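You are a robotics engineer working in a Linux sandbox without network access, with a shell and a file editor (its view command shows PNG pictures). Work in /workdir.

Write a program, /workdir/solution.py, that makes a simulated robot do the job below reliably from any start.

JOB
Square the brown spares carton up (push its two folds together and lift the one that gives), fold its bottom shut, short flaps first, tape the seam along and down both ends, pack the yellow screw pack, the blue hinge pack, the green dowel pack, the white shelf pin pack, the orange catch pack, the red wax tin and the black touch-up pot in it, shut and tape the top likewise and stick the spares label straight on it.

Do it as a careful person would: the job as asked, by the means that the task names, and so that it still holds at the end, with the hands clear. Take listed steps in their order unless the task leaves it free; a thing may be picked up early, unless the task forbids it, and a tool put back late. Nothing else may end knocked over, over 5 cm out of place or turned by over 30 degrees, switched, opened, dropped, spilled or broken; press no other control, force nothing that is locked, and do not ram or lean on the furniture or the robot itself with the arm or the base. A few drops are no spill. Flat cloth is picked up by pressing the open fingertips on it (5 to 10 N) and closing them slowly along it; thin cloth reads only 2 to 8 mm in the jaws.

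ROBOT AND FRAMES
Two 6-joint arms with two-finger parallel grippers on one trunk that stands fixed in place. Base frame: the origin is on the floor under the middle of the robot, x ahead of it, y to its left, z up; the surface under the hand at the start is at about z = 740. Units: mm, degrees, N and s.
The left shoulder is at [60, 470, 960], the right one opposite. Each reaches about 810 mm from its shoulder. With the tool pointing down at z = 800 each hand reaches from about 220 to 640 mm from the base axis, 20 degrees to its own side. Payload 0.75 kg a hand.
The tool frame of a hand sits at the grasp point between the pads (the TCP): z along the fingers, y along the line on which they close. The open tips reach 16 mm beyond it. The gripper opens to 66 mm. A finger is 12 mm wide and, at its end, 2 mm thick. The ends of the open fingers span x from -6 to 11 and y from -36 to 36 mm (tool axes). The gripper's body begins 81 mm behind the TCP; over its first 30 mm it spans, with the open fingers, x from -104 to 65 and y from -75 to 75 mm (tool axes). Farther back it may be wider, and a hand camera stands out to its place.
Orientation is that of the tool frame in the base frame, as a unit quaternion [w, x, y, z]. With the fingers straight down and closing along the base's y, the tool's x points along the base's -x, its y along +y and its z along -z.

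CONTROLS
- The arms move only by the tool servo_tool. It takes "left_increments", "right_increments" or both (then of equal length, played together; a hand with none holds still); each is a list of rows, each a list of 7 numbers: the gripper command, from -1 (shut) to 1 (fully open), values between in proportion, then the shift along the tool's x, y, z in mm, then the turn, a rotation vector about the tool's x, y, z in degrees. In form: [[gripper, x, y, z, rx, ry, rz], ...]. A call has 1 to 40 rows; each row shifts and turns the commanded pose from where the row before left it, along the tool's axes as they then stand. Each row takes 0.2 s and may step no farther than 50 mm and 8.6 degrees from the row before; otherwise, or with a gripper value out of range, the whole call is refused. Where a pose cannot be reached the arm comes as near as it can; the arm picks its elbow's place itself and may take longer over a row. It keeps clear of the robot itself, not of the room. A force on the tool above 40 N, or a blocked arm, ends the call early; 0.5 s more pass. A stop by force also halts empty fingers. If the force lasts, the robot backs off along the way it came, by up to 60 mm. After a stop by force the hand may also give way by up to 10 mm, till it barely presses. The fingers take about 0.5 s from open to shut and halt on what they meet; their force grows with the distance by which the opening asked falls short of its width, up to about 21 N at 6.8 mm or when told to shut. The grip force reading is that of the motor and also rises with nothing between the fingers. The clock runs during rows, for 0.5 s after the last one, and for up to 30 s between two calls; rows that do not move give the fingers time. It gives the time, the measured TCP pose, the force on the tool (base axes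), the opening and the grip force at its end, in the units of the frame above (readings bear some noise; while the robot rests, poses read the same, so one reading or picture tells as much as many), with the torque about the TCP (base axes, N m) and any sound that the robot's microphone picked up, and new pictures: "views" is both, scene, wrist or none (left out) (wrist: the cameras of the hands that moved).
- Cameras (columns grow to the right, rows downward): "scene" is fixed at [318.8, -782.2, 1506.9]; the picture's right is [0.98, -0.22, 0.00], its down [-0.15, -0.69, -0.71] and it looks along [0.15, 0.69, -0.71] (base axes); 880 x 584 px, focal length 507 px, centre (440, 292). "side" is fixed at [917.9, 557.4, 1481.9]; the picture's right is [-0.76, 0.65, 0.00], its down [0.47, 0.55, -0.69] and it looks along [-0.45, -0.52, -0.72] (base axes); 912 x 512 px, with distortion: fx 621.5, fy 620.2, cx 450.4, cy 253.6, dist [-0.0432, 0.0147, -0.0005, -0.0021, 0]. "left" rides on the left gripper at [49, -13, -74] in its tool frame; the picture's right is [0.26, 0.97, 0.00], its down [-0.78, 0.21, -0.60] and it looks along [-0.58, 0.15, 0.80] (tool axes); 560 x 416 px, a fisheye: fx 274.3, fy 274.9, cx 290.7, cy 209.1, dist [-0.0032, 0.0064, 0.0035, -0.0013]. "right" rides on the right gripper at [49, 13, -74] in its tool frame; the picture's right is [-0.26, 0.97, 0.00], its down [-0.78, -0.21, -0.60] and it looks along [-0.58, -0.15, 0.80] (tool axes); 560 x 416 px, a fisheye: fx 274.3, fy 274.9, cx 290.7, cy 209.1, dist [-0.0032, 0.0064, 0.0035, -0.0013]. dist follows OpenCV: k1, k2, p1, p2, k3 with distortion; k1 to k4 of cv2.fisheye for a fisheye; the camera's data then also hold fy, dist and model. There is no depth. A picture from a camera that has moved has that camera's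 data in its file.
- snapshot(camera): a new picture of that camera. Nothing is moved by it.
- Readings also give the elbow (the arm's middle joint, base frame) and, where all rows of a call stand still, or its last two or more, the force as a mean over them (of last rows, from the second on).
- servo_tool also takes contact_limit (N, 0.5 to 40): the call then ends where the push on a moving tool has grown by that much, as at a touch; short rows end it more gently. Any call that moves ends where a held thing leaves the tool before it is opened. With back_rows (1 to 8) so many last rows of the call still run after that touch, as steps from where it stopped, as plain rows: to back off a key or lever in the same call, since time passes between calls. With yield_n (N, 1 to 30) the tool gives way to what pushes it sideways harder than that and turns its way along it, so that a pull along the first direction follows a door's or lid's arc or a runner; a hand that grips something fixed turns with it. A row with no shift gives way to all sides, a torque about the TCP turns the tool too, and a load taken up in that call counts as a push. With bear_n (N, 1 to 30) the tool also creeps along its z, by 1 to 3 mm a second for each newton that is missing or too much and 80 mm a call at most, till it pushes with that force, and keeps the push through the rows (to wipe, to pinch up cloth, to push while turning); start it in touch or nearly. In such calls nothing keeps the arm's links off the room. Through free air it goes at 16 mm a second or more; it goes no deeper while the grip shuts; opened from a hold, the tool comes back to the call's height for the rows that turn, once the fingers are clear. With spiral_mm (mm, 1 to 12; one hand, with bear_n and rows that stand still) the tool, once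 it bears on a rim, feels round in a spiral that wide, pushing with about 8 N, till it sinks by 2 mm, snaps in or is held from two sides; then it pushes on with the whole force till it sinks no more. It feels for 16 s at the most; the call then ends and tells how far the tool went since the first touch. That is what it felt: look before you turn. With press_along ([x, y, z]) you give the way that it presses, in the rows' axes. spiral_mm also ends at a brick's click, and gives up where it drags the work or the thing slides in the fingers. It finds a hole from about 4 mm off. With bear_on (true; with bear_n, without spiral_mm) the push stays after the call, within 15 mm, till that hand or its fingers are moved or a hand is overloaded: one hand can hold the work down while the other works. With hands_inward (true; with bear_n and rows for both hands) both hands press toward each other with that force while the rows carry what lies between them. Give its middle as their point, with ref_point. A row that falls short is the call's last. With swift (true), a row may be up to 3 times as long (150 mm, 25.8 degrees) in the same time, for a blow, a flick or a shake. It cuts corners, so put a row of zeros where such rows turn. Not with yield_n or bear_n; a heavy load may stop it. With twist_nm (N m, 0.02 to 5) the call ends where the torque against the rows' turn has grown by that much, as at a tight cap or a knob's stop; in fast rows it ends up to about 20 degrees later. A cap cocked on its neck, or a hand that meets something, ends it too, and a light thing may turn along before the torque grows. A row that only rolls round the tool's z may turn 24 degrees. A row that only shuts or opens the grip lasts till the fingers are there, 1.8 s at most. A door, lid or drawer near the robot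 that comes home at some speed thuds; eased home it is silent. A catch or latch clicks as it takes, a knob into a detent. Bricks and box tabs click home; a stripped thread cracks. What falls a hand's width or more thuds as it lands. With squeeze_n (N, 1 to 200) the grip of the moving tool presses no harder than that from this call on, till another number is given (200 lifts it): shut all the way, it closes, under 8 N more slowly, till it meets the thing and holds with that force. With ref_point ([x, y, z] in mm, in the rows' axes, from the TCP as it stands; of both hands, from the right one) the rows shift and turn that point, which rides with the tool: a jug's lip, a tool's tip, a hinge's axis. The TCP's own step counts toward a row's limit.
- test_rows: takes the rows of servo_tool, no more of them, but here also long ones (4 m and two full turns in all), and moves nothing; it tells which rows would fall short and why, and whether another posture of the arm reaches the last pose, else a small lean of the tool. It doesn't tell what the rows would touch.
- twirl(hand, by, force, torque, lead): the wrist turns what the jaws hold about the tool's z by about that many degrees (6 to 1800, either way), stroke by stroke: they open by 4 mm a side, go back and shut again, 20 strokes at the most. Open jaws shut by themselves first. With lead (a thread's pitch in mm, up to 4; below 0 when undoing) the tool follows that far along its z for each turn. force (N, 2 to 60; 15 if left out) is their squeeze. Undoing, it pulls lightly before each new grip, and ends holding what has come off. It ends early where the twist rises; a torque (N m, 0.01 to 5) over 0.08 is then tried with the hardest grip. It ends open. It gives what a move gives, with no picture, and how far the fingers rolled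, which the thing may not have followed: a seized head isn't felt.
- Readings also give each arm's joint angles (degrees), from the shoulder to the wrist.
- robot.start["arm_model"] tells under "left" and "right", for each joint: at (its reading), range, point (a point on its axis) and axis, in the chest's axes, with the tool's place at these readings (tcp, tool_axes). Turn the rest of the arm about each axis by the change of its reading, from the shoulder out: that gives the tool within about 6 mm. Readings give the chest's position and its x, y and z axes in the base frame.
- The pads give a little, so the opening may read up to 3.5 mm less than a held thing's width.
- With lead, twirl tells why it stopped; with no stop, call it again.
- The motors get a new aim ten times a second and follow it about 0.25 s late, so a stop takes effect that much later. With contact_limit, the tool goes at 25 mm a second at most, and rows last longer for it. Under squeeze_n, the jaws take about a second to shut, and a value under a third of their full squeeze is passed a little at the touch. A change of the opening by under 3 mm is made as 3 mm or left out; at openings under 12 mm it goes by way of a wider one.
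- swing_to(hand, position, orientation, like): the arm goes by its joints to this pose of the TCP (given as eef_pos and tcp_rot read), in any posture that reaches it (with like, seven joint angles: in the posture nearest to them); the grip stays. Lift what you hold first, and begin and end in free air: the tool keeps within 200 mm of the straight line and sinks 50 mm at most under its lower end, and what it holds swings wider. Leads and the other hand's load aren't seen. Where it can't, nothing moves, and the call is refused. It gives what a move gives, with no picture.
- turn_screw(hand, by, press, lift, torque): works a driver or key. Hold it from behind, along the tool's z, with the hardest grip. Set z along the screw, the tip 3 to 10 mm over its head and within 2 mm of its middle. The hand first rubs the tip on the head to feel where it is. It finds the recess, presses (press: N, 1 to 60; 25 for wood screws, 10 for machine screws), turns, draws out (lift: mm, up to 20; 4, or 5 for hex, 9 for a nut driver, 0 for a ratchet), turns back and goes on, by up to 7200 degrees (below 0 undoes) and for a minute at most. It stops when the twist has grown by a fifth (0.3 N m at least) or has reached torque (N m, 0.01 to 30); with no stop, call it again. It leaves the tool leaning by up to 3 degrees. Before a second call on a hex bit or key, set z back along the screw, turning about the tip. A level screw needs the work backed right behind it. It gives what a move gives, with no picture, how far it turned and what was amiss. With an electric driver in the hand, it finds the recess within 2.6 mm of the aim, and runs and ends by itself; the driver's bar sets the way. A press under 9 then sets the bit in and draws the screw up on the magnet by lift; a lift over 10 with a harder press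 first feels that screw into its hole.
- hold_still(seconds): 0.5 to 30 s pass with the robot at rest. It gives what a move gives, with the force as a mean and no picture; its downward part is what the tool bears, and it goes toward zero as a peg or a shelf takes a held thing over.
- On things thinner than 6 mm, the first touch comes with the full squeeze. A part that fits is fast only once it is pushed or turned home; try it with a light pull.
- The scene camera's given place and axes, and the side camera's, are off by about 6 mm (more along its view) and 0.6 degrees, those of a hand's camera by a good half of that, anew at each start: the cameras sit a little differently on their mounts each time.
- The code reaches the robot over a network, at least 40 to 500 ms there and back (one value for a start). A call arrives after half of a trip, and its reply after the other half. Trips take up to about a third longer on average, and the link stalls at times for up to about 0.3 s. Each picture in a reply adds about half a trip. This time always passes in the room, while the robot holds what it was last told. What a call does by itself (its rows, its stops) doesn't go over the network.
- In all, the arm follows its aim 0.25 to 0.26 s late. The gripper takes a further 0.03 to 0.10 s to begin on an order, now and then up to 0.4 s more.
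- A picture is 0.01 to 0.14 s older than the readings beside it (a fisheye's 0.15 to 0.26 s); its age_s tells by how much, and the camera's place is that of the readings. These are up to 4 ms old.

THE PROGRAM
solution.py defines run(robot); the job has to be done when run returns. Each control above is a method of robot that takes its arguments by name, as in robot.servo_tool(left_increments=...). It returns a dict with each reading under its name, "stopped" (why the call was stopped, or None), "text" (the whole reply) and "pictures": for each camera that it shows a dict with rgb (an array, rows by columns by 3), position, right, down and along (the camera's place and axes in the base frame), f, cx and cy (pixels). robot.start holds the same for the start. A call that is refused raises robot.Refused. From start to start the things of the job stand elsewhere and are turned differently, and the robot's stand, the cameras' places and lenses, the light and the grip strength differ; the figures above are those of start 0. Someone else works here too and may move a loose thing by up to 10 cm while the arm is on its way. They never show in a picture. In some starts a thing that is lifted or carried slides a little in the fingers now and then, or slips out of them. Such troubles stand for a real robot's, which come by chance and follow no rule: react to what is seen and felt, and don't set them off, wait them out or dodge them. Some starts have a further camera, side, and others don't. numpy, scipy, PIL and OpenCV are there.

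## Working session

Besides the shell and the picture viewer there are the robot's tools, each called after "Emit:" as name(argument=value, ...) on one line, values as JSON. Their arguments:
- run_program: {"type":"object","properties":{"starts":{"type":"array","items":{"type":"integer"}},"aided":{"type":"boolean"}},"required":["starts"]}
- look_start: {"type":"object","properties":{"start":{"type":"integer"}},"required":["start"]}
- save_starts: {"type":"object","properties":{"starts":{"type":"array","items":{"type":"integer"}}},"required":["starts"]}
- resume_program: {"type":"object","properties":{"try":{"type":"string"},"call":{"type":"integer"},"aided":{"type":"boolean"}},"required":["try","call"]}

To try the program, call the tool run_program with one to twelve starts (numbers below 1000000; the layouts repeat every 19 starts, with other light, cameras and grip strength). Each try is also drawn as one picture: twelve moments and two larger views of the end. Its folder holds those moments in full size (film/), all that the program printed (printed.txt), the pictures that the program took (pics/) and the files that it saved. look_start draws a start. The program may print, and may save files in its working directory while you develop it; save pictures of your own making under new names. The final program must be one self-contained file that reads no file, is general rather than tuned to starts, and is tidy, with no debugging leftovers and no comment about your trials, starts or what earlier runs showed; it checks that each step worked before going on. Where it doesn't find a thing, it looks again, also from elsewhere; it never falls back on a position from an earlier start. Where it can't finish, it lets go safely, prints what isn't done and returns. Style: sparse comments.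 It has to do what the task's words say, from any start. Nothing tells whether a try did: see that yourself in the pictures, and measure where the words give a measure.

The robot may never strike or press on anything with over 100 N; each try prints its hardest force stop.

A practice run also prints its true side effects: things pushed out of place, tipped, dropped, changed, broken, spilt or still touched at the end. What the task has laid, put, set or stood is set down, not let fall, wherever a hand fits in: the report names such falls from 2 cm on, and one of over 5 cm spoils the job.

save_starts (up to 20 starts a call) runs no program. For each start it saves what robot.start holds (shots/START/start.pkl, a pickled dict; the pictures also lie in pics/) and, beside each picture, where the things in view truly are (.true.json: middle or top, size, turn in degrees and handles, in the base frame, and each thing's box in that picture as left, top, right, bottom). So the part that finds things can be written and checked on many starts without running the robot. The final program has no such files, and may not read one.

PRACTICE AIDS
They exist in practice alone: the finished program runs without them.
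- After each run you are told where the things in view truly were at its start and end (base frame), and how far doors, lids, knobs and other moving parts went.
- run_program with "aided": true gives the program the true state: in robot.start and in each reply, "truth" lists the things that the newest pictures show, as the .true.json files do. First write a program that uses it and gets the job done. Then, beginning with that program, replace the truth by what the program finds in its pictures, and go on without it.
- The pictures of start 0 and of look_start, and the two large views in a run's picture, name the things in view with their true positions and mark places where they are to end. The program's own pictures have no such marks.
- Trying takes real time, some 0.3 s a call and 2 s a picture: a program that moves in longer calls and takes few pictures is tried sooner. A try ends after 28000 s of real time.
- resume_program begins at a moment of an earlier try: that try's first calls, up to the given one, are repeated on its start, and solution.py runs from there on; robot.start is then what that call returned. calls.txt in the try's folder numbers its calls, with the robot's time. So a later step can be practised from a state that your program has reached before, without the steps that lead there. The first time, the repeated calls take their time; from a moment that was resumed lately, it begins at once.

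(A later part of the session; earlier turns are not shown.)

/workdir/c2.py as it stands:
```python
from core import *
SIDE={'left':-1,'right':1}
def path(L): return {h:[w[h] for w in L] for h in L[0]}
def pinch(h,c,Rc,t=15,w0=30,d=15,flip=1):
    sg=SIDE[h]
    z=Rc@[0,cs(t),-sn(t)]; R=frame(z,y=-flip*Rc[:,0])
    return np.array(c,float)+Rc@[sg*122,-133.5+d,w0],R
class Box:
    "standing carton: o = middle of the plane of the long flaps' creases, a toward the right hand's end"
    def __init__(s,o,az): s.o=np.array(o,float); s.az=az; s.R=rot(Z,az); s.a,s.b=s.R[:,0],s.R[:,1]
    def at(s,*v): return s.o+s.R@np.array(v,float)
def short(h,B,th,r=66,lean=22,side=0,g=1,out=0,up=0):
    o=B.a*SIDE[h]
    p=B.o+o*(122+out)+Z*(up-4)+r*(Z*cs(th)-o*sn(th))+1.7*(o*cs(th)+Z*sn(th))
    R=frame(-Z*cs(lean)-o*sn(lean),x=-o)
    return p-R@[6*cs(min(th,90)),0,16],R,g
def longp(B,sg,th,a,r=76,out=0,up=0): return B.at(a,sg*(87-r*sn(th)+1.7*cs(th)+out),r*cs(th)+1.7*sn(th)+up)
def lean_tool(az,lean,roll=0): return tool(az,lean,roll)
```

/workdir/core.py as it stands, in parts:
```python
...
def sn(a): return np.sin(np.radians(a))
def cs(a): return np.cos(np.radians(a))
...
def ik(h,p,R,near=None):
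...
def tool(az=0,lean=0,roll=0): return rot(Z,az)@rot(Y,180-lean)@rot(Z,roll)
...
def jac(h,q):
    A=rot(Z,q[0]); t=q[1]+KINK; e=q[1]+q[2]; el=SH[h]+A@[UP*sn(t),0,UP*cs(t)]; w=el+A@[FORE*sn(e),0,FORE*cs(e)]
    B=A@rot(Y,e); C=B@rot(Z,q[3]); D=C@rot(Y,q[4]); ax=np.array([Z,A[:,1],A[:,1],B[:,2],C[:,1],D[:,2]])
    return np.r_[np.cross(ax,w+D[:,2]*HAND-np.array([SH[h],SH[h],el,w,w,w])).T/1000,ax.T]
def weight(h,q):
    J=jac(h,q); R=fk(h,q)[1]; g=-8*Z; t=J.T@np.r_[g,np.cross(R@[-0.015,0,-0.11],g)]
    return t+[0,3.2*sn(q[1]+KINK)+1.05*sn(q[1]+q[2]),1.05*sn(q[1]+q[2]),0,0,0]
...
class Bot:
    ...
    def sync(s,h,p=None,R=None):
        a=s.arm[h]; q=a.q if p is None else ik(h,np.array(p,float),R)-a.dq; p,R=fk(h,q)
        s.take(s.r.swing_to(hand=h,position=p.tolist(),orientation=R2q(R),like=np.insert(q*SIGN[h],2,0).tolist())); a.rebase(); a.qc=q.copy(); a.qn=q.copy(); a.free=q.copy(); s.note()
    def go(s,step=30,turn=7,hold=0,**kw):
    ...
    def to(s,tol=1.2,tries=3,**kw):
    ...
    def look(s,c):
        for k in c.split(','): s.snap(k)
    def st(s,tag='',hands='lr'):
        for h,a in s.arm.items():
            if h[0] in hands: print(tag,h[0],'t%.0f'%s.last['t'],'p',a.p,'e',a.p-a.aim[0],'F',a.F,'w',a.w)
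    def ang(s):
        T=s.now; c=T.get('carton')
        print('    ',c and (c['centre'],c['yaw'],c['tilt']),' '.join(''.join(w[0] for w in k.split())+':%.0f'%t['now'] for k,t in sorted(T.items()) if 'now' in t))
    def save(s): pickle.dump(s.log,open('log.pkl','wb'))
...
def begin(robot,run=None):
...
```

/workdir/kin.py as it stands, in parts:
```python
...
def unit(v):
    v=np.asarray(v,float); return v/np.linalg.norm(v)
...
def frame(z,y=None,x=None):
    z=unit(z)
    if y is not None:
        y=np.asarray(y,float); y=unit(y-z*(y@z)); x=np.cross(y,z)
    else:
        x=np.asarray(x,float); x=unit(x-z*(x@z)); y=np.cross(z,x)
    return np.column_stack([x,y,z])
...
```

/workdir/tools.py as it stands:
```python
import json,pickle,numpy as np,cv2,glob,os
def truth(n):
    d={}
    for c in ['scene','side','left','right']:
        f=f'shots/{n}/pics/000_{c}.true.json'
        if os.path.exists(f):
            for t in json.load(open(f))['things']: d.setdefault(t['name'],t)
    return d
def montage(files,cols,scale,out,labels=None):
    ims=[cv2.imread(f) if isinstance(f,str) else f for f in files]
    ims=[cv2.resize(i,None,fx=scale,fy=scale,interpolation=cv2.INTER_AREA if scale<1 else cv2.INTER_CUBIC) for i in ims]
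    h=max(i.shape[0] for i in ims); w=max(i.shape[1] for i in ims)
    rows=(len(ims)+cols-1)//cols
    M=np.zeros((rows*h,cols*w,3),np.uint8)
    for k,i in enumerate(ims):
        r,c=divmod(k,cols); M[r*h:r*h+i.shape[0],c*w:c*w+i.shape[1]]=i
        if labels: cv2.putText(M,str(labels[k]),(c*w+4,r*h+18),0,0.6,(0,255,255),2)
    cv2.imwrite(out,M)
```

Emit:
resume_program(try="runs/028_start0", call=59, aided=true)

```text
start 0: the program ran to its end; ended at 280 s after 31 calls; force stops 0; side effects: sp carton back bottom is still touched; picture: runs/030_start0/film.png
truly, at the start (base frame, mm): brown spares carton middle [405.0, 20.0, 742.0], turned -95.0 degrees; yellow screw pack middle [386.0, 237.0, 766.0], turned -67.0 degrees; brown spares carton inside top [361.0, 23.0, 828.0], turned -95.0 degrees; blue hinge pack middle [354.0, 331.0, 762.0], turned -74.0 degrees; green dowel pack middle [462.0, 262.0, 769.0], turned -76.0 degrees; white shelf pin pack middle [430.0, 357.0, 764.0], turned -65.0 degrees; orange catch pack middle [538.0, 287.0, 763.0], turned -69.0 degrees; red wax tin middle [511.0, 384.0, 761.0], turned -71.0 degrees; black touch-up pot middle [612.0, 317.0, 769.0], turned -71.0 degrees; spares label middle [436.0, -502.0, 824.0], turned -90.0 degrees; brown spares carton back bottom flap middle [297.0, -141.0, 752.0], turned to 0.0 degrees (shut 90.0, open 0.0); brown spares carton back wall middle [390.0, -150.0, 752.0], turned to 178.0 degrees (shut 90.0, open 0.0); brown spares carton front bottom flap middle [312.0, 28.0, 742.0], turned to 0.0 degrees (shut 90.0, open 0.0); brown spares carton right bottom flap middle [297.0, -177.0, 745.0], turned to -0.0 degrees (shut 90.0, open 0.0); brown spares carton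 left bottom flap middle [319.0, 62.0, 749.0], turned to 0.0 degrees (shut 90.0, open 0.0); brown spares carton right wall middle [387.0, -185.0, 745.0], turned to 2.0 degrees (shut 90.0, open 0.0)
truly, at the end (base frame, mm): brown spares carton middle [340.0, -175.0, 878.0], turned -35.0 degrees; yellow screw pack middle [386.0, 238.0, 766.0], turned -68.0 degrees; brown spares carton inside top [389.0, -104.0, 923.0], turned -35.0 degrees; blue hinge pack middle [354.0, 331.0, 762.0], turned -75.0 degrees; green dowel pack middle [462.0, 262.0, 769.0], turned -77.0 degrees; white shelf pin pack middle [430.0, 357.0, 764.0], turned -66.0 degrees; orange catch pack middle [538.0, 287.0, 763.0], turned -70.0 degrees; red wax tin middle [511.0, 384.0, 761.0], turned -72.0 degrees; black touch-up pot middle [612.0, 317.0, 769.0], turned -72.0 degrees; spares label middle [436.0, -502.0, 824.0], turned -90.0 degrees; brown spares carton left bottom flap middle [324.0, -56.0, 924.0], turned to 90.0 degrees (shut 90.0, open 0.0); brown spares carton left wall middle [288.0, -33.0, 876.0], turned to 91.8 degrees (shut 90.0, open 0.0); brown spares carton back bottom flap middle [410.0, -65.0, 929.0], turned to 90.3 degrees (shut 90.0, open 0.0); brown spares carton front bottom flap middle [349.0, -160.0, 968.0], turned to 24.6 degrees (shut 90.0, open 0.0); brown spares carton back wall middle [435.0, -30.0, 878.0], turned to 88.2 degrees (shut 90.0, open 0.0); brown spares carton right bottom flap middle [451.0, -149.0, 926.0], turned to 90.0 degrees (shut 90.0, open 0.0)
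truly, parts that move: brown spares carton back bottom flap turns from 90 (shut) to 0 (open) degrees: 0 at the start, -1.5 to 90.3 on the way, 90.3 at the end; brown spares carton back wall turns from 90 (shut) to 0 (open) degrees: 178 at the start, 88.2 to 178 on the way, 88.2 at the end; brown spares carton front bottom flap turns from 90 (shut) to 0 (open) degrees: 0 at the start, -1.5 to 44.2 on the way, 24.6 at the end; brown spares carton right bottom flap turns from 90 (shut) to 0 (open) degrees: -0 at the start, -0.3 to 137.1 on the way, 90 at the end; brown spares carton left bottom flap turns from 90 (shut) to 0 (open) degrees: 0 at the start, -0.4 to 137.4 on the way, 90 at the end; brown spares carton right wall turns from 90 (shut) to 0 (open) degrees: 2 at the start, 2 to 89.9 on the way, 88.6 at the end; brown spares carton left wall turns from 90 (shut) to 0 (open) degrees: 89.9 at the start, 88.3 to 91.8 on the way, 91.8 at the end; brown spares carton left top flap turns from 90 (shut) to 0 (open) degrees: 0 at the start, 0 to 0 on the way, 0 at the end
     ([312.0, -162.0, 878.0], -44.0, 90) bbf:-0 fbf:0 lbf:0 lw:89 rbf:-0 rw:89
 l t203 p [305.5   6.2 998. ] e [ 0.5 -1.2  3.5] F [ 4.4 -6.4  4.6] w 2.6
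 r t203 p [ 451.2 -193.9  997.4] e [ 2.  -0.6  2.9] F [1.8 1.1 4.6] w 2.6
     ([313.0, -163.0, 876.0], -44.0, 90) bbf:-0 fbf:0 lbf:0 lw:88 rbf:-0 rw:88
[-70.4  13.7  73.6   9.7  72.8 153.4]
[ 23.2  38.3  33.7  22.5 114.8  76.5]
 l t220 p [264.4   7.6 998. ] e [ 0.7  1.3 -3.1] F [-2.5  8.9 -3.8] w 65.4
 r t220 p [ 476.3 -205.8 1000.8] e [ 0.1  0.4 -0.2] F [14.5  6.7  2.8] w 65.6
140     ([314.0, -158.0, 876.0], -44.0, 90) lbf:137 ltf:0 lw:88 rbf:135 rtf:-0 rw:88
60     ([314.0, -158.0, 876.0], -44.0, 90) bbf:-2 fbf:-2 lbf:84 lw:89 rbf:83 rw:89
[ 59.6 -17.1 111.1  -8.6  57.1  17.4]
[-59.5  18.8  68.4   9.6  59.  -16.9]
 l t262 p [ 367.    -2.9 1010.9] e [-1.9  0.3 -4.7] F [ 3.2 -6.6  0.4] w 65.4
 r t262 p [ 275.7 -159.5 1010.3] e [ 0.2 -0.4 -0.1] F [-0.1  0.5  3.7] w 0.0
     ([331.0, -160.0, 876.0], -39.0, 90) bbf:7 bw:92 fbf:7 lbf:84 lw:88 rbf:83
     ([349.0, -158.0, 876.0], -37.0, 90) bbf:15 bw:91 fbf:15 lbf:84 lw:89 rbf:83
     ([356.0, -151.0, 876.0], -38.0, 90) bbf:24 bw:90 fbf:24 lbf:84 lw:90 rbf:84
     ([356.0, -152.0, 876.0], -37.0, 90) bbf:39 bw:90 fbf:44 lbf:87 lw:90 rbf:87
     ([348.0, -175.0, 876.0], -34.0, 90) bbf:51 bw:90 fbf:40 lbf:87 lw:90 rbf:87
     ([340.0, -175.0, 878.0], -35.0, 90) bbf:90 bw:88 fbf:25 lbf:90 lw:92 rbf:90
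 l t279 p [328.3 -49.6 948.1] e [7.3 1.5 6.5] F [ 3.6 -5.1 12.5] w 65.8
 r t279 p [ 280.2 -157.1 1077.3] e [ 2.2 -0.4  0.5] F [ 1.4 -1.  -5.3] w 0.0
```

```bash
cd /workdir; tail -22 runs/030_start0/calls.txt | tr '\n' ';'; cat > solution.py <<'E'
import sys; sys.path.insert(0,'/workdir')
from core import *
from c2 import *
def run(robot):
    b=begin(robot,'030')
    B=Box([374,-96,926.5],-44)
    RR={'left':tool(-80,38),'right':tool(46,30)}
    def W(v,z,F=0): return {h:(B.at(0,-SIDE[h]*v,z)-RR[h]@[0,0,16],RR[h],-1,-Z*F) for h in HANDS}
    for h,w in W(115,125).items(): print(ik(h,*w[:2])); b.sync(h,*w[:2])
    b.to(**W(106,72),hold=4); b.st()
    for v,z in((70,70),(40,58),(38,30)):
        b.go(**W(v,z),step=6,hold=1,views='scene'); b.ang()
    b.go(**path([W(38,4),W(38,4,8)]),step=6,hold=2,views='scene'); b.ang(); b.st()
    robot.hold_still(seconds=15)
    RL=tool(-44,35)
    def Ld(v,z,F=0): return (B.at(-65,v,z)-RL@[0,0,16],RL,1,-Z*F)
    b.go(left=[W(38,4)['left'],W(45,90)['left'],Ld(25,90)],hold=2,views='scene'); b.ang()
    b.go(left=[Ld(25,55),Ld(0,40),Ld(0,2),Ld(0,2,8)],step=6,hold=2,views='scene'); b.ang(); b.st()
    b.go(right=[W(38,4)['right'],W(90,100)['right']],hold=2,views='scene'); b.ang(); b.st()
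    b.look('side'); b.save()
E
```

```text
69 214.2 s swing_to;70 216.1 s servo_tool;71 217.4 s servo_tool;72 218.7 s servo_tool;73 219.9 s servo_tool;74 227.5 s servo_tool;75 243.6 s hold_still;76 248.5 s servo_tool;77 250.7 s servo_tool;78 253.1 s swing_to;79 256.4 s swing_to;80 258.5 s servo_tool;81 259.8 s servo_tool;82 261.1 s servo_tool;83 262.4 s servo_tool;84 264.7 s servo_tool;85 266.9 s servo_tool;86 269.2 s servo_tool;87 271.3 s servo_tool;88 275.2 s servo_tool;89 279.1 s servo_tool;90 279.7 s snapshot;
```

Emit:
resume_program(try="runs/030_start0", call=77, aided=true)

```text
start 0: the program ran to its end; ended at 300 s after 15 calls; force stops 0; side effects: sp carton front bottom is still touched; sp carton back bottom is still touched; picture: runs/031_start0/film.png
truly, at the start (base frame, mm): brown spares carton middle [405.0, 20.0, 742.0], turned -95.0 degrees; yellow screw pack middle [386.0, 237.0, 766.0], turned -67.0 degrees; brown spares carton inside top [361.0, 23.0, 828.0], turned -95.0 degrees; blue hinge pack middle [354.0, 331.0, 762.0], turned -74.0 degrees; green dowel pack middle [462.0, 262.0, 769.0], turned -76.0 degrees; white shelf pin pack middle [430.0, 357.0, 764.0], turned -65.0 degrees; orange catch pack middle [538.0, 287.0, 763.0], turned -69.0 degrees; red wax tin middle [511.0, 384.0, 761.0], turned -71.0 degrees; black touch-up pot middle [612.0, 317.0, 769.0], turned -71.0 degrees; spares label middle [436.0, -502.0, 824.0], turned -90.0 degrees; brown spares carton back bottom flap middle [297.0, -141.0, 752.0], turned to 0.0 degrees (shut 90.0, open 0.0); brown spares carton back wall middle [390.0, -150.0, 752.0], turned to 178.0 degrees (shut 90.0, open 0.0); brown spares carton front bottom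 flap middle [312.0, 28.0, 742.0], turned to 0.0 degrees (shut 90.0, open 0.0); brown spares carton right bottom flap middle [297.0, -177.0, 745.0], turned to -0.0 degrees (shut 90.0, open 0.0); brown spares carton left bottom flap middle [319.0, 62.0, 749.0], turned to 0.0 degrees (shut 90.0, open 0.0); brown spares carton right wall middle [387.0, -185.0, 745.0], turned to 2.0 degrees (shut 90.0, open 0.0)
truly, at the end (base frame, mm): brown spares carton middle [305.0, -160.0, 873.0], turned -49.0 degrees; yellow screw pack middle [386.0, 238.0, 766.0], turned -68.0 degrees; brown spares carton inside top [370.0, -104.0, 919.0], turned -49.0 degrees; blue hinge pack middle [354.0, 331.0, 762.0], turned -75.0 degrees; green dowel pack middle [462.0, 262.0, 769.0], turned -77.0 degrees; white shelf pin pack middle [430.0, 357.0, 764.0], turned -66.0 degrees; orange catch pack middle [538.0, 287.0, 763.0], turned -70.0 degrees; red wax tin middle [511.0, 384.0, 761.0], turned -72.0 degrees; black touch-up pot middle [612.0, 317.0, 769.0], turned -72.0 degrees; spares label middle [436.0, -502.0, 824.0], turned -90.0 degrees; brown spares carton left bottom flap middle [318.0, -43.0, 921.0], turned to 90.0 degrees (shut 90.0, open 0.0); brown spares carton left wall middle [291.0, -10.0, 875.0], turned to 90.6 degrees (shut 90.0, open 0.0); brown spares carton front bottom flap middle [337.0, -133.0, 924.0], turned to 90.3 degrees (shut 90.0, open 0.0); brown spares carton back bottom flap middle [428.0, -52.0, 969.0], turned to 10.4 degrees (shut 90.0, open 0.0); brown spares carton back wall middle [435.0, -45.0, 876.0], turned to 89.4 degrees (shut 90.0, open 0.0); brown spares carton right bottom flap middle [420.0, -163.0, 921.0], turned to 90.0 degrees (shut 90.0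, open 0.0)
truly, parts that move: brown spares carton back bottom flap turns from 90 (shut) to 0 (open) degrees: 0 at the start, -1.5 to 31.3 on the way, 10.4 at the end; brown spares carton back wall turns from 90 (shut) to 0 (open) degrees: 178 at the start, 89.4 to 178 on the way, 89.4 at the end; brown spares carton front bottom flap turns from 90 (shut) to 0 (open) degrees: 0 at the start, -1.5 to 90.3 on the way, 90.3 at the end; brown spares carton right bottom flap turns from 90 (shut) to 0 (open) degrees: -0 at the start, -0.3 to 137.1 on the way, 90 at the end; brown spares carton left bottom flap turns from 90 (shut) to 0 (open) degrees: 0 at the start, -0.4 to 137.4 on the way, 90 at the end; brown spares carton right wall turns from 90 (shut) to 0 (open) degrees: 2 at the start, 2 to 89.9 on the way, 88.6 at the end; brown spares carton left wall turns from 90 (shut) to 0 (open) degrees: 89.9 at the start, 88.3 to 90.6 on the way, 90.6 at the end; brown spares carton left top flap turns from 90 (shut) to 0 (open) degrees: 0 at the start, 0 to 0 on the way, 0 at the end
[-43.5  33.4  48.2 -23.2  68.   39.3]
[ 53.3 -17.3 112.3  -4.4  55.3   8.9]
 l t262 p [ 445.2  -11.4 1015. ] e [-0.7 -1.3  3.9] F [ 13.2 -13.1   2.1] w 0.0
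 r t262 p [ 295.5 -178.  1012.2] e [ 0.7  0.  -0.1] F [0.3 0.  4.2] w 0.0
     ([317.0, -150.0, 876.0], -45.0, 90) bbf:8 bw:92 fbf:9 lbf:84 lw:88 rbf:83
     ([326.0, -142.0, 876.0], -49.0, 90) bbf:24 bw:90 fbf:24 lbf:84 lw:90 rbf:84
     ([316.0, -150.0, 876.0], -49.0, 90) bbf:31 bw:90 fbf:52 lbf:87 lw:90 rbf:88
     ([303.0, -161.0, 872.0], -49.0, 89) bbf:28 bw:90 fbf:90 lbf:90 lw:90 rbf:90
 l t272 p [427.5 -42.8 959. ] e [28.8 16.2 15.9] F [ 9.2 -1.3 17.1] w 0.0
 r t272 p [ 339.6 -126.8  944.3] e [-2.4  2.2 -0.1] F [-2.7 -1.2 11.7] w 0.0
     ([304.0, -161.0, 873.0], -49.0, 89) bbf:14 bw:89 fbf:90 lbf:90 lw:91 rbf:90
     ([304.0, -160.0, 873.0], -49.0, 89) bbf:10 bw:89 fbf:90 lbf:90 lw:91 rbf:90
 l t297 p [318.3 -47.1 945.3] e [-2.4 -2.7  3.7] F [-1.1 -2.6 14.1] w 65.8
 r t297 p [ 340.4 -126.   944.5] e [-1.7  3.1  0.2] F [-1.2 -0.1 10.5] w 0.0
     ([305.0, -160.0, 873.0], -49.0, 89) bbf:10 bw:89 fbf:90 lbf:90 lw:91 rbf:90
 l t300 p [318.5 -46.7 945.3] e [-2.2 -2.3  3.7] F [-0.2 -2.  14.7] w 65.4
 r t300 p [ 304.9 -166.3 1043.7] e [-1.   0.2  3.3] F [ 0.7 -0.7 -5.2] w 0.0
```

```bash
cd /workdir; cat > solution.py <<'E'
import sys; sys.path.insert(0,'/workdir')
from core import *
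from c2 import *
def run(robot):
    b=begin(robot,'030')
    B=Box([374,-96,926.5],-44)
    RR={'left':tool(-80,38),'right':tool(46,30)}
    def W(v,z,F=0): return {h:(B.at(0,-SIDE[h]*v,z)-RR[h]@[0,0,16],RR[h],-1,-Z*F) for h in HANDS}
    for h,w in W(115,125).items(): b.sync(h,*w[:2])
    b.to(**W(106,72),hold=4)
    def S():
        for h,a in b.arm.items():
            dq=a.qc-a.q-a.drag*a.way+SAG*weight(h,a.q); J=jac(h,a.q+a.dq)
            print(h[0],'tip',(a.p+a.R[:,2]*16-B.o)@B.R,'dq',(dq*10).round(),'F',a.F@B.R,end=' | ')
        t=b.T; print('b',((np.array(t['front bottom flap']['pivot'])-B.o)@B.R),t['carton']['yaw'],t['back bottom flap']['now'],t['front bottom flap']['now'])
    for v,z in((96,72),(88,72),(80,72),(70,70),(55,66),(40,58),(38,48),(38,36),(38,24),(38,12),(38,4)):
        b.to(**W(v,z),step=6,hold=1,tries=2,views='scene'); S()
        if z in (58,4): b.look('left,right,side')
    b.save()
E
```

```text
(no output)
```

Emit:
resume_program(try="runs/030_start0", call=77, aided=true)

```text
start 0: the program ran to its end; ended at 318 s after 56 calls; force stops 0; side effects: sp carton back bottom is still touched; sp carton front bottom is still touched; picture: runs/032_start0/film.png
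truly, at the start (base frame, mm): brown spares carton middle [405.0, 20.0, 742.0], turned -95.0 degrees; yellow screw pack middle [386.0, 237.0, 766.0], turned -67.0 degrees; brown spares carton inside top [361.0, 23.0, 828.0], turned -95.0 degrees; blue hinge pack middle [354.0, 331.0, 762.0], turned -74.0 degrees; green dowel pack middle [462.0, 262.0, 769.0], turned -76.0 degrees; white shelf pin pack middle [430.0, 357.0, 764.0], turned -65.0 degrees; orange catch pack middle [538.0, 287.0, 763.0], turned -69.0 degrees; red wax tin middle [511.0, 384.0, 761.0], turned -71.0 degrees; black touch-up pot middle [612.0, 317.0, 769.0], turned -71.0 degrees; spares label middle [436.0, -502.0, 824.0], turned -90.0 degrees; brown spares carton back bottom flap middle [297.0, -141.0, 752.0], turned to 0.0 degrees (shut 90.0, open 0.0); brown spares carton back wall middle [390.0, -150.0, 752.0], turned to 178.0 degrees (shut 90.0, open 0.0); brown spares carton front bottom flap middle [312.0, 28.0, 742.0], turned to 0.0 degrees (shut 90.0, open 0.0); brown spares carton right bottom flap middle [297.0, -177.0, 745.0], turned to -0.0 degrees (shut 90.0, open 0.0); brown spares carton left bottom flap middle [319.0, 62.0, 749.0], turned to 0.0 degrees (shut 90.0, open 0.0); brown spares carton right wall middle [387.0, -185.0, 745.0], turned to 2.0 degrees (shut 90.0, open 0.0)
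truly, at the end (base frame, mm): brown spares carton middle [319.0, -160.0, 876.0], turned -44.0 degrees; yellow screw pack middle [386.0, 238.0, 766.0], turned -68.0 degrees; brown spares carton inside top [379.0, -98.0, 921.0], turned -44.0 degrees; blue hinge pack middle [354.0, 331.0, 762.0], turned -75.0 degrees; green dowel pack middle [462.0, 262.0, 769.0], turned -77.0 degrees; white shelf pin pack middle [430.0, 357.0, 764.0], turned -66.0 degrees; orange catch pack middle [538.0, 287.0, 763.0], turned -70.0 degrees; red wax tin middle [511.0, 384.0, 761.0], turned -72.0 degrees; black touch-up pot middle [612.0, 317.0, 769.0], turned -72.0 degrees; spares label middle [436.0, -502.0, 824.0], turned -90.0 degrees; brown spares carton front bottom flap middle [349.0, -129.0, 927.0], turned to 90.3 degrees (shut 90.0, open 0.0); brown spares carton back bottom flap middle [409.0, -66.0, 927.0], turned to 90.3 degrees (shut 90.0, open 0.0); brown spares carton left bottom flap middle [322.0, -43.0, 923.0], turned to 90.0 degrees (shut 90.0, open 0.0); brown spares carton back wall middle [439.0, -35.0, 876.0], turned to 90.2 degrees (shut 90.0, open 0.0); brown spares carton right bottom flap middle [436.0, -152.0, 923.0], turned to 90.0 degrees (shut 90.0, open 0.0); brown spares carton left wall middle [291.0, -13.0, 876.0], turned to 89.8 degrees (shut 90.0, open 0.0)
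truly, parts that move: brown spares carton back bottom flap turns from 90 (shut) to 0 (open) degrees: 0 at the start, -1.5 to 90.3 on the way, 90.3 at the end; brown spares carton back wall turns from 90 (shut) to 0 (open) degrees: 178 at the start, 88.9 to 178 on the way, 90.2 at the end; brown spares carton front bottom flap turns from 90 (shut) to 0 (open) degrees: 0 at the start, -1.5 to 90.3 on the way, 90.3 at the end; brown spares carton right bottom flap turns from 90 (shut) to 0 (open) degrees: -0 at the start, -0 to 90 on the way, 90 at the end; brown spares carton left bottom flap turns from 90 (shut) to 0 (open) degrees: 0 at the start, 0 to 90 on the way, 90 at the end; brown spares carton right wall turns from 90 (shut) to 0 (open) degrees: 2 at the start, 2 to 91.1 on the way, 91.1 at the end; brown spares carton left wall turns from 90 (shut) to 0 (open) degrees: 88.6 at the start, 88.1 to 91.1 on the way, 89.8 at the end
l tip [-0.8 96.3 72.7] dq [ 0.  2. -5. -3.  4.  3.] F [-8.   1.2 -5.2] | r tip [  0.7 -95.1  72.1] dq [ 3. -1.  0. -4.  2.  8.] F [-1.2 -6.1 -2.9] | b [ -0.1 -86.3   0.5] -44.0 -1.3 -1.5
l tip [-0.3 89.5 73.6] dq [-8.  7. 10. -6. -0.  6.] F [-2.6  1.   2.2] | r tip [ -0.2 -87.5  72.7] dq [ 0. -1.  4. -3. -2.  7.] F [ 0.8 -6.4 -2.4] | b [ -0.1 -86.3   0.5] -44.0 3.5 2.0
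l tip [ 1.5 83.1 69.9] dq [-18.   3.   6.  -9.   2.   2.] F [-10.    4.3  -1.5] | r tip [  0.  -79.   72.2] dq [-3. -2.  3.  0. -3.  1.] F [ 0.3 -6.8 -0.6] | b [  0.6 -85.6   0.5] -44.0 8.5 8.7
l tip [ 0.8 77.9 68.6] dq [-27.   3.   3. -12.   2.   8.] F [-1.6  6.3  1.1] | r tip [ -0.4 -68.9  70.2] dq [-5.  1. -2.  2. -4.  0.] F [ -0.2 -13.3  -0.6] | b [  0.7 -84.2   0.5] -45.0 14.3 15.5
l tip [ 3.2 71.4 65.6] dq [-35.   5.   2. -12.   3.   3.] F [-6.7  9.4  0.1] | r tip [  0.2 -52.4  67.1] dq [ -6.  -0.   6.  -4. -10.   4.] F [-0.7 -7.8  2.4] | b [  4.3 -79.3   0.5] -45.0 23.9 24.6
l tip [ 3.4 53.5 56.4] dq [-32.   1.   3. -14.   2.   7.] F [-3.5  7.8  2.3] | r tip [  1.1 -39.3  58.2] dq [-4.  2. -0. -2. -5.  1.] F [ -1.7 -10.6   0.7] | b [  4.9 -81.4   0.5] -44.0 39.0 38.6
l tip [-1.2 32.8 45.7] dq [-15.   3.   5.  -3.  10.  -5.] F [0.6 3.7 3.2] | r tip [  0.8 -37.1  47.1] dq [ 0.  3.  1.  1.  6. -4.] F [ 0.1 -3.3  4.4] | b [  4.8 -91.3   0.5] -44.0 53.3 51.2
l tip [-4.2 30.9 33.7] dq [ 4. 10.  2.  3.  7. -6.] F [-10.    0.7   3.8] | r tip [  1.8 -38.1  35.1] dq [ 5.  6.  8. -2.  3.  4.] F [ 1.1 -0.   7.3] | b [  4.8 -88.5   0.5] -44.0 65.3 57.7
l tip [-2.6 33.6 20.1] dq [18. 10.  1.  8. -1. -9.] F [-13.1  -1.5   3.1] | r tip [  1.3 -40.4  20.4] dq [ 8.  4.  6.  4.  9. -5.] F [0.8 1.8 6.4] | b [  4.8 -88.5   0.5] -44.0 78.2 71.8
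l tip [-0.1 34.4  9.4] dq [22.  6.  6.  8.  4. -1.] F [-8.3 -3.9  5.1] | r tip [  0.6 -38.5  10.9] dq [8. 8. 8. 1. 6. 1.] F [1.3 2.2 8.6] | b [  4.8 -87.1   0.5] -44.0 90.0 84.9
l tip [ 1.5 37.5  8.8] dq [16. 17.  9. 15. 10. -5.] F [-6.8 -2.6 12.2] | r tip [  1.1 -35.5   6.9] dq [12.  9. 18.  2. 13.  2.] F [ 0.8  6.8 12.8] | b [  4.9 -84.2   0.5] -44.0 90.3 90.3
```

```bash
cd /workdir; tail -1 runs/032_start0/calls.txt; cat >> c2.py <<'E'
ROLL=np.array([230,-29,0.]); GRIP=np.array([-5,0,0.]); COM=np.array([120,8,-3.]); WG=4.5
def gunpose(B,a,z,lam,F=(0,0),phi=30,v=0):
    "roller centre at (a,z), handle leaning lam toward -a; F=(along a, along z) pressed by the roller"
    G=frame(-B.b,x=-Z*cs(lam)+B.a*sn(lam)); r=B.at(a,v,z); p=r+G@(GRIP-ROLL); f=B.a*F[0]+Z*F[1]
    return p,frame(G@[cs(phi),0,-sn(phi)],y=-G[:,1]),-1,np.r_[f+Z*WG,(np.cross(r-p,f)+np.cross(G@(COM-GRIP),Z*WG))/1000]
E
cat > solution.py <<'E'
import sys; sys.path.insert(0,'/workdir')
from core import *
from c2 import *
def run(robot):
    b=begin(robot,'032')
    B=Box([379,-98,926.5],-44)
    RR={'left':tool(-80,38),'right':tool(46,30)}
    def W(v,z,F=0): return {h:(B.at(0,-SIDE[h]*v,z)-RR[h]@[0,0,16],RR[h],-1,-Z*F) for h in HANDS}
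    robot.hold_still(seconds=15)
    RL=tool(-44,35)
    def Ld(v,z,F=0): return (B.at(-70,v,z)-RL@[0,0,16],RL,1,-Z*F)
    b.L.trim*=0
    b.go(left=[W(38,10)['left'],W(45,90)['left'],Ld(10,90)],hold=2,views='scene'); b.ang()
    b.to(left=Ld(5,62),hold=2)
    b.go(left=[Ld(0,30,3),Ld(0,3,10)],step=6,hold=2,views='scene'); b.ang(); b.st()
    b.R.trim*=0
    b.go(right=[W(38,4)['right'],W(38,30)['right'],W(90,100)['right']],left=Ld(0,3,20),hold=2,views='scene'); b.ang(); b.st()
    def G(): t=b.T['red carton tape gun']; print('  gun',t['centre'],t['yaw'],t['tilt'],t['handles'],b.R.p,b.R.w)
    H=np.array([340,-384,777.]); R=tool(2,5,180)
    b.sync('right',H+[0,0,130],R); b.to(right=(H+[0,0,50],R,0.6),hold=2); b.to(right=(H,),step=10,hold=1)
    b.go(right=(None,None,-1),hold=4,views='scene'); G()
    for d,l,f in (([10,0,60],15,2),([40,0,140],20,2),([90,0,210],15,2),([110,0,280],0,4.5)):
        b.go(right=(H+d,tool(2,l,180),-1,Z*f),step=10,turn=3,hold=1,views='scene'); G()
    b.go(right=[([430,-370,1120],tool(2,0,180)),(None,tool(-134,0,180))],step=15,turn=5,hold=2,views='scene'); G()
    b.go(right=gunpose(B,190,0,0),step=10,turn=3,hold=3,views='scene'); G(); b.st()
    b.look('side,right'); b.save()
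E
```

```text
133 317.6 s snapshot
```

Emit:
resume_program(try="runs/032_start0", call=133, aided=true)

```text
start 0: the program ran to its end; ended at 383 s after 18 calls; force stops 0; side effects: sp gun is still touched; sp carton back bottom is still touched; sp carton front bottom is still touched; picture: runs/033_start0/film.png
truly, at the start (base frame, mm): brown spares carton middle [405.0, 20.0, 742.0], turned -95.0 degrees; yellow screw pack middle [386.0, 237.0, 766.0], turned -67.0 degrees; brown spares carton inside top [361.0, 23.0, 828.0], turned -95.0 degrees; blue hinge pack middle [354.0, 331.0, 762.0], turned -74.0 degrees; green dowel pack middle [462.0, 262.0, 769.0], turned -76.0 degrees; white shelf pin pack middle [430.0, 357.0, 764.0], turned -65.0 degrees; orange catch pack middle [538.0, 287.0, 763.0], turned -69.0 degrees; red wax tin middle [511.0, 384.0, 761.0], turned -71.0 degrees; black touch-up pot middle [612.0, 317.0, 769.0], turned -71.0 degrees; spares label middle [436.0, -502.0, 824.0], turned -90.0 degrees; brown spares carton back bottom flap middle [297.0, -141.0, 752.0], turned to 0.0 degrees (shut 90.0, open 0.0); brown spares carton back wall middle [390.0, -150.0, 752.0], turned to 178.0 degrees (shut 90.0, open 0.0); brown spares carton front bottom flap middle [312.0, 28.0, 742.0], turned to 0.0 degrees (shut 90.0, open 0.0); brown spares carton right bottom flap middle [297.0, -177.0, 745.0], turned to -0.0 degrees (shut 90.0, open 0.0); brown spares carton left bottom flap middle [319.0, 62.0, 749.0], turned to 0.0 degrees (shut 90.0, open 0.0); brown spares carton right wall middle [387.0, -185.0, 745.0], turned to 2.0 degrees (shut 90.0, open 0.0)
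truly, at the end (base frame, mm): brown spares carton middle [317.0, -162.0, 876.0], turned -44.0 degrees; yellow screw pack middle [386.0, 238.0, 766.0], turned -68.0 degrees; brown spares carton inside top [377.0, -99.0, 921.0], turned -44.0 degrees; blue hinge pack middle [354.0, 331.0, 762.0], turned -75.0 degrees; green dowel pack middle [462.0, 262.0, 769.0], turned -77.0 degrees; white shelf pin pack middle [430.0, 357.0, 764.0], turned -66.0 degrees; orange catch pack middle [538.0, 287.0, 763.0], turned -70.0 degrees; red wax tin middle [511.0, 384.0, 761.0], turned -72.0 degrees; black touch-up pot middle [612.0, 317.0, 769.0], turned -72.0 degrees; spares label middle [436.0, -502.0, 824.0], turned -90.0 degrees; brown spares carton left bottom flap middle [321.0, -45.0, 923.0], turned to 90.0 degrees (shut 90.0, open 0.0); brown spares carton left wall middle [290.0, -15.0, 876.0], turned to 89.7 degrees (shut 90.0, open 0.0); brown spares carton front bottom flap middle [347.0, -131.0, 927.0], turned to 90.3 degrees (shut 90.0, open 0.0); brown spares carton back bottom flap middle [408.0, -68.0, 927.0], turned to 90.3 degrees (shut 90.0, open 0.0); red carton tape gun middle [570.0, -241.0, 1056.0], turned 44.0 degrees; brown spares carton back wall middle [438.0, -37.0, 876.0], turned to 90.3 degrees (shut 90.0, open 0.0)
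truly, parts that move: brown spares carton back bottom flap turns from 90 (shut) to 0 (open) degrees: 0 at the start, -1.5 to 90.3 on the way, 90.3 at the end; brown spares carton back wall turns from 90 (shut) to 0 (open) degrees: 178 at the start, 88.9 to 178 on the way, 90.3 at the end; brown spares carton front bottom flap turns from 90 (shut) to 0 (open) degrees: 0 at the start, -1.5 to 90.3 on the way, 90.3 at the end; brown spares carton right bottom flap turns from 90 (shut) to 0 (open) degrees: -0 at the start, -0 to 90 on the way, 90 at the end; brown spares carton left bottom flap turns from 90 (shut) to 0 (open) degrees: 0 at the start, 0 to 90 on the way, 90 at the end; brown spares carton right wall turns from 90 (shut) to 0 (open) degrees: 2 at the start, 2 to 88.6 on the way, 88.6 at the end; brown spares carton left wall turns from 90 (shut) to 0 (open) degrees: 88.6 at the start, 88.1 to 91.1 on the way, 89.7 at the end
     ([318.0, -161.0, 876.0], -44.0, 90) bbf:53 bw:90 fbf:90 lbf:90 lw:90 rbf:90
     ([317.0, -162.0, 876.0], -44.0, 90) bbf:90 bw:90 fbf:90 lbf:90 lw:90 rbf:90
 l t344 p [316.9 -46.1 947.9] e [-5.1 -3.1  5.2] F [-1.9  3.7 18.7] w 65.6
 r t344 p [ 342.7 -129.6  947.2] e [ 0.6 -0.5  2.8] F [ 3.5  0.4 16.4] w 0.0
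     ([317.0, -162.0, 876.0], -44.0, 90) bbf:90 bw:90 fbf:90 lbf:90 lw:90 rbf:90
 l t346 p [317.  -46.  947.7] e [-5.  -3.   5.1] F [-3.1  2.1 29.2] w 65.6
 r t346 p [ 310.1 -167.8 1042.4] e [-0.8  0.7  2. ] F [ 1.4  0.2 -3.9] w 0.0
  gun [440.0, -364.0, 778.0] 2.0 0 [[347.0, -384.0, 778.0]] [ 339.7 -384.5  777.7] 21.8
  gun [452.0, -364.0, 812.0] 2.0 14 [[362.0, -384.0, 835.0]] [ 350.5 -384.7  836.5] 21.8
  gun [470.0, -364.0, 856.0] 2.0 35 [[394.0, -384.0, 910.0]] [ 378.8 -384.5  914.3] 21.8
  gun [486.0, -365.0, 892.0] 1.0 62 [[443.0, -383.0, 975.0]] [ 428.4 -384.   985.6] 21.8
  gun [471.0, -366.0, 950.0] 1.0 83 [[460.0, -384.0, 1043.0]] [ 448.8 -384.4 1059.5] 21.8
  gun [423.0, -400.0, 1013.0] -131.0 84 [[417.0, -380.0, 1105.0]] [ 430.9 -370.2 1122.4] 21.8
  gun [569.0, -241.0, 1056.0] 45.0 114 [[530.0, -255.0, 1142.0]] [ 535.9 -251.6 1163.9] 21.8
 l t381 p [317.  -46.1 947.7] e [-5.1 -3.1  5.1] F [-2.7  2.6 28.3] w 65.6
 r t381 p [ 535.9 -251.6 1163.9] e [-0.7 -1.5  2.4] F [-15.1  -5.9 -14.3] w 21.8
```

```bash
cd /workdir; sed -i 's/GRIP=np.array(\[-5,0,0.\])/GRIP=np.array([-22,0,0.])/' c2.py; cat >> c2.py <<'E'
def gunstate(b,B):
    t=b.T['red carton tape gun']; H=np.array(t['handles'][0]); d=np.array(t['centre'])-H
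    y=-b.R.R[:,1]; e=d-y*(d@y); ang=np.degrees(np.arctan2(d@y,np.linalg.norm(e)))-10.7
    x=unit(e)*cs(ang)+y*sn(ang); y=unit(y-x*(x@y)); r=H+x*230-y*29
    print('  gun roller',(r-B.o)@B.R,'lam %.0f oop %.0f phi %.0f twist %.0f'%(np.degrees(np.arcsin(x@B.a)),np.degrees(np.arcsin(x@B.b)),np.degrees(np.arccos(unit(e)@b.R.R[:,2])),ang),'grip',(b.R.p-H)@np.c_[x,y,np.cross(x,y)],'w',b.R.w,'F',b.R.F@B.R,[k for k in b.now if 'tape' in k and 'gun' not in k])
E
cat > solution.py <<'E'
import sys; sys.path.insert(0,'/workdir')
from core import *
from c2 import *
def run(robot):
    b=begin(robot,'033')
    B=Box([377,-99,926.5],-44)
    def go(*a,views='scene',step=10,**k): b.go(right=gunpose(B,*a,**k),step=step,turn=3,hold=2,views=views); gunstate(b,B)
    go(190,0,0,phi=56); go(190,0,0); go(160,-48,2)
    b.to(right=gunpose(B,146,-48,2),hold=2,views='scene,right'); gunstate(b,B)
    go(136,-48,2,(-3,0),step=4,views='both')
    go(136,-25,2,(-3,0),step=4,views='both')
    go(136,0,4,(-3,0),step=4,views='both')
    go(130,13,8,(-2,-4),step=4,views='both')
    go(110,14,15,(0,-8),step=4,views='both')
    go(70,14,25,(0,-8),step=4,views='both')
    b.look('side'); b.ang(); b.save()
E
```

```text
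(no output)
```

Emit:
resume_program(try="runs/033_start0", call=151, aided=true)

```text
start 0: the program ran to its end; ended at 421 s after 16 calls; force stops 0; side effects: sp gun is still touched; sp carton back bottom is still touched; sp carton front bottom is still touched; picture: runs/034_start0/film.png
truly, at the start (base frame, mm): brown spares carton middle [405.0, 20.0, 742.0], turned -95.0 degrees; yellow screw pack middle [386.0, 237.0, 766.0], turned -67.0 degrees; brown spares carton inside top [361.0, 23.0, 828.0], turned -95.0 degrees; blue hinge pack middle [354.0, 331.0, 762.0], turned -74.0 degrees; green dowel pack middle [462.0, 262.0, 769.0], turned -76.0 degrees; white shelf pin pack middle [430.0, 357.0, 764.0], turned -65.0 degrees; orange catch pack middle [538.0, 287.0, 763.0], turned -69.0 degrees; red wax tin middle [511.0, 384.0, 761.0], turned -71.0 degrees; black touch-up pot middle [612.0, 317.0, 769.0], turned -71.0 degrees; spares label middle [436.0, -502.0, 824.0], turned -90.0 degrees; brown spares carton back bottom flap middle [297.0, -141.0, 752.0], turned to 0.0 degrees (shut 90.0, open 0.0); brown spares carton back wall middle [390.0, -150.0, 752.0], turned to 178.0 degrees (shut 90.0, open 0.0); brown spares carton front bottom flap middle [312.0, 28.0, 742.0], turned to 0.0 degrees (shut 90.0, open 0.0); brown spares carton right bottom flap middle [297.0, -177.0, 745.0], turned to -0.0 degrees (shut 90.0, open 0.0); brown spares carton left bottom flap middle [319.0, 62.0, 749.0], turned to 0.0 degrees (shut 90.0, open 0.0); brown spares carton right wall middle [387.0, -185.0, 745.0], turned to 2.0 degrees (shut 90.0, open 0.0)
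truly, at the end (base frame, mm): brown spares carton middle [317.0, -162.0, 876.0], turned -44.0 degrees; yellow screw pack middle [386.0, 238.0, 766.0], turned -68.0 degrees; brown spares carton inside top [377.0, -99.0, 921.0], turned -44.0 degrees; blue hinge pack middle [354.0, 331.0, 762.0], turned -75.0 degrees; green dowel pack middle [462.0, 262.0, 769.0], turned -77.0 degrees; white shelf pin pack middle [430.0, 357.0, 764.0], turned -66.0 degrees; orange catch pack middle [538.0, 287.0, 763.0], turned -70.0 degrees; red wax tin middle [511.0, 384.0, 761.0], turned -72.0 degrees; black touch-up pot middle [612.0, 317.0, 769.0], turned -72.0 degrees; spares label middle [436.0, -502.0, 824.0], turned -90.0 degrees; brown spares carton left bottom flap middle [321.0, -45.0, 923.0], turned to 90.0 degrees (shut 90.0, open 0.0); brown spares carton left wall middle [290.0, -15.0, 876.0], turned to 89.7 degrees (shut 90.0, open 0.0); brown spares carton front bottom flap middle [347.0, -131.0, 927.0], turned to 90.3 degrees (shut 90.0, open 0.0); brown spares carton back bottom flap middle [408.0, -68.0, 927.0], turned to 90.3 degrees (shut 90.0, open 0.0); red carton tape gun middle [421.0, -144.0, 1088.0], turned -36.0 degrees; brown spares carton back wall middle [438.0, -37.0, 876.0], turned to 90.3 degrees (shut 90.0, open 0.0)
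truly, parts that move: brown spares carton back bottom flap turns from 90 (shut) to 0 (open) degrees: 0 at the start, 0 to 90.3 on the way, 90.3 at the end; brown spares carton back wall turns from 90 (shut) to 0 (open) degrees: 178 at the start, 90.2 to 178 on the way, 90.3 at the end; brown spares carton front bottom flap turns from 90 (shut) to 0 (open) degrees: 0 at the start, 0 to 90.3 on the way, 90.3 at the end; brown spares carton right bottom flap turns from 90 (shut) to 0 (open) degrees: -0 at the start, -0 to 90 on the way, 90 at the end; brown spares carton left bottom flap turns from 90 (shut) to 0 (open) degrees: 0 at the start, 0 to 90 on the way, 90 at the end; brown spares carton right wall turns from 90 (shut) to 0 (open) degrees: 2 at the start, 2 to 2 on the way, 2 at the end; brown spares carton left wall turns from 90 (shut) to 0 (open) degrees: 89.8 at the start, 89.7 to 89.8 on the way, 89.7 at the end
  gun roller [189.9 112.   29.5] lam 0 oop 29 phi 27 twist 0 grip [-17.5   2.  -10.4] w 21.8 F [ 7.1 12.8  2.2] []
  gun roller [189.   -0.3   6.8] lam 0 oop 3 phi 28 twist -0 grip [-19.3   2.  -10.8] w 21.8 F [ -7.2 -15.  -16.1] []
  gun roller [159.    2.9 -46. ] lam 2 oop 3 phi 27 twist -0 grip [-18.6   1.6 -11.2] w 21.8 F [ 7.7 15.4  3.4] []
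  gun roller [142.   -3.5 -44.1] lam 2 oop 2 phi 28 twist -0 grip [-18.3   1.9  -9.9] w 21.8 F [ -3.2  -6.9 -12.3] []
  gun roller [139.1  -0.9 -45.6] lam 3 oop 2 phi 27 twist 1 grip [-19.7   1.4 -10.7] w 21.9 F [6.9 8.6 0.1] []
  gun roller [139.4   1.2 -20.6] lam 4 oop 3 phi 27 twist 2 grip [-19.3   0.9 -10.1] w 21.9 F [ -1.6 -13.9 -13.7] []
  gun roller [138.4   2.    6.1] lam 6 oop 3 phi 27 twist 2 grip [-18.9   1.8 -10.7] w 21.9 F [ -1.2 -14.3 -14.9] []
  gun roller [136.2  -1.1  11. ] lam 10 oop 2 phi 28 twist 2 grip [-19.3   2.  -10. ] w 21.9 F [ 2.6 -2.  -7.1] []
  gun roller [135.7  -3.7   7.1] lam 18 oop 1 phi 27 twist 3 grip [-19.9   1.3  -9.7] w 22.2 F [ 5.5 15.1  6.4] []
  gun roller [90.8  7.9 20.5] lam 30 oop 4 phi 26 twist 6 grip [-20.4   2.   -9.1] w 22.9 F [ 2.9 -4.6 -1.1] []
     ([317.0, -162.0, 876.0], -44.0, 90) bbf:90 bw:90 fbf:90 lbf:90 lw:90
```

```bash
cd /workdir; python - <<'E'
from tools import *
d='runs/034_start0/pics/'
fs=sorted(f for f in os.listdir(d) if f.endswith('.png') and not f.startswith('000')); print(fs)
sc=[f for f in fs if 'scene' in f]; rt=[f for f in fs if 'right' in f]
ims=[cv2.resize(cv2.imread(d+f)[60:300,320:560],None,fx=1.7,fy=1.7,interpolation=cv2.INTER_CUBIC) for f in (sc[-5],sc[-1])]+[cv2.resize(cv2.imread(d+fs[-1])[20:340,180:520],None,fx=1.27,fy=1.27,interpolation=cv2.INTER_CUBIC)]+[cv2.imread(d+f)[:,60:490] for f in (rt[-6],rt[-3],rt[-1])]
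montage(ims,3,1,'v/a.png')
E
```

```text
['194_right.png', '195_scene.png', '196_scene.png', '197_scene.png', '202_scene.png', '203_right.png', '204_right.png', '204_scene.png', '205_right.png', '205_scene.png', '206_right.png', '206_scene.png', '207_right.png', '207_scene.png', '208_right.png', '208_scene.png', '209_right.png', '209_scene.png', '210_side.png']
```

View /workdir/v/a.png

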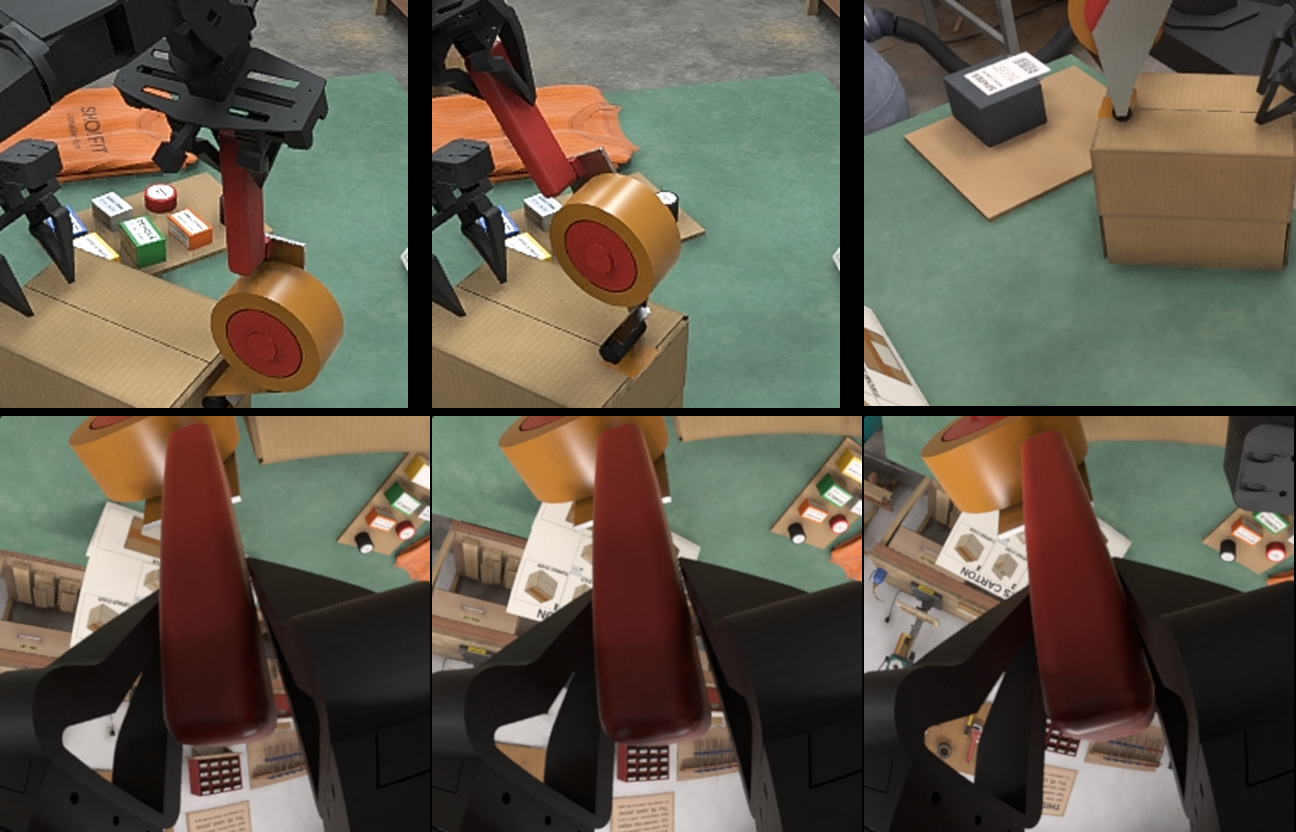

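```bash
cd /workdir; python - <<'E'
from tools import *
d='runs/034_start0/pics/'
ims=[cv2.resize(cv2.imread(d+f'{n}_scene.png')[215:315,395:495],None,fx=3.6,fy=3.6,interpolation=cv2.INTER_CUBIC) for n in (203+1,205,206,207,208,209)]+[cv2.resize(cv2.imread(d+'210_side.png')[50:170,330:450],None,fx=3,fy=3,interpolation=cv2.INTER_CUBIC)]
ims=[(255*(i/255.)**0.7).astype(np.uint8) for i in ims]
montage(ims,4,1,'v/a.png')
E
grep -v "^$" runs/034_start0/calls.txt | tail -3
```

```text
165 413.6 s servo_tool
166 419.5 s servo_tool
167 420.2 s snapshot
```

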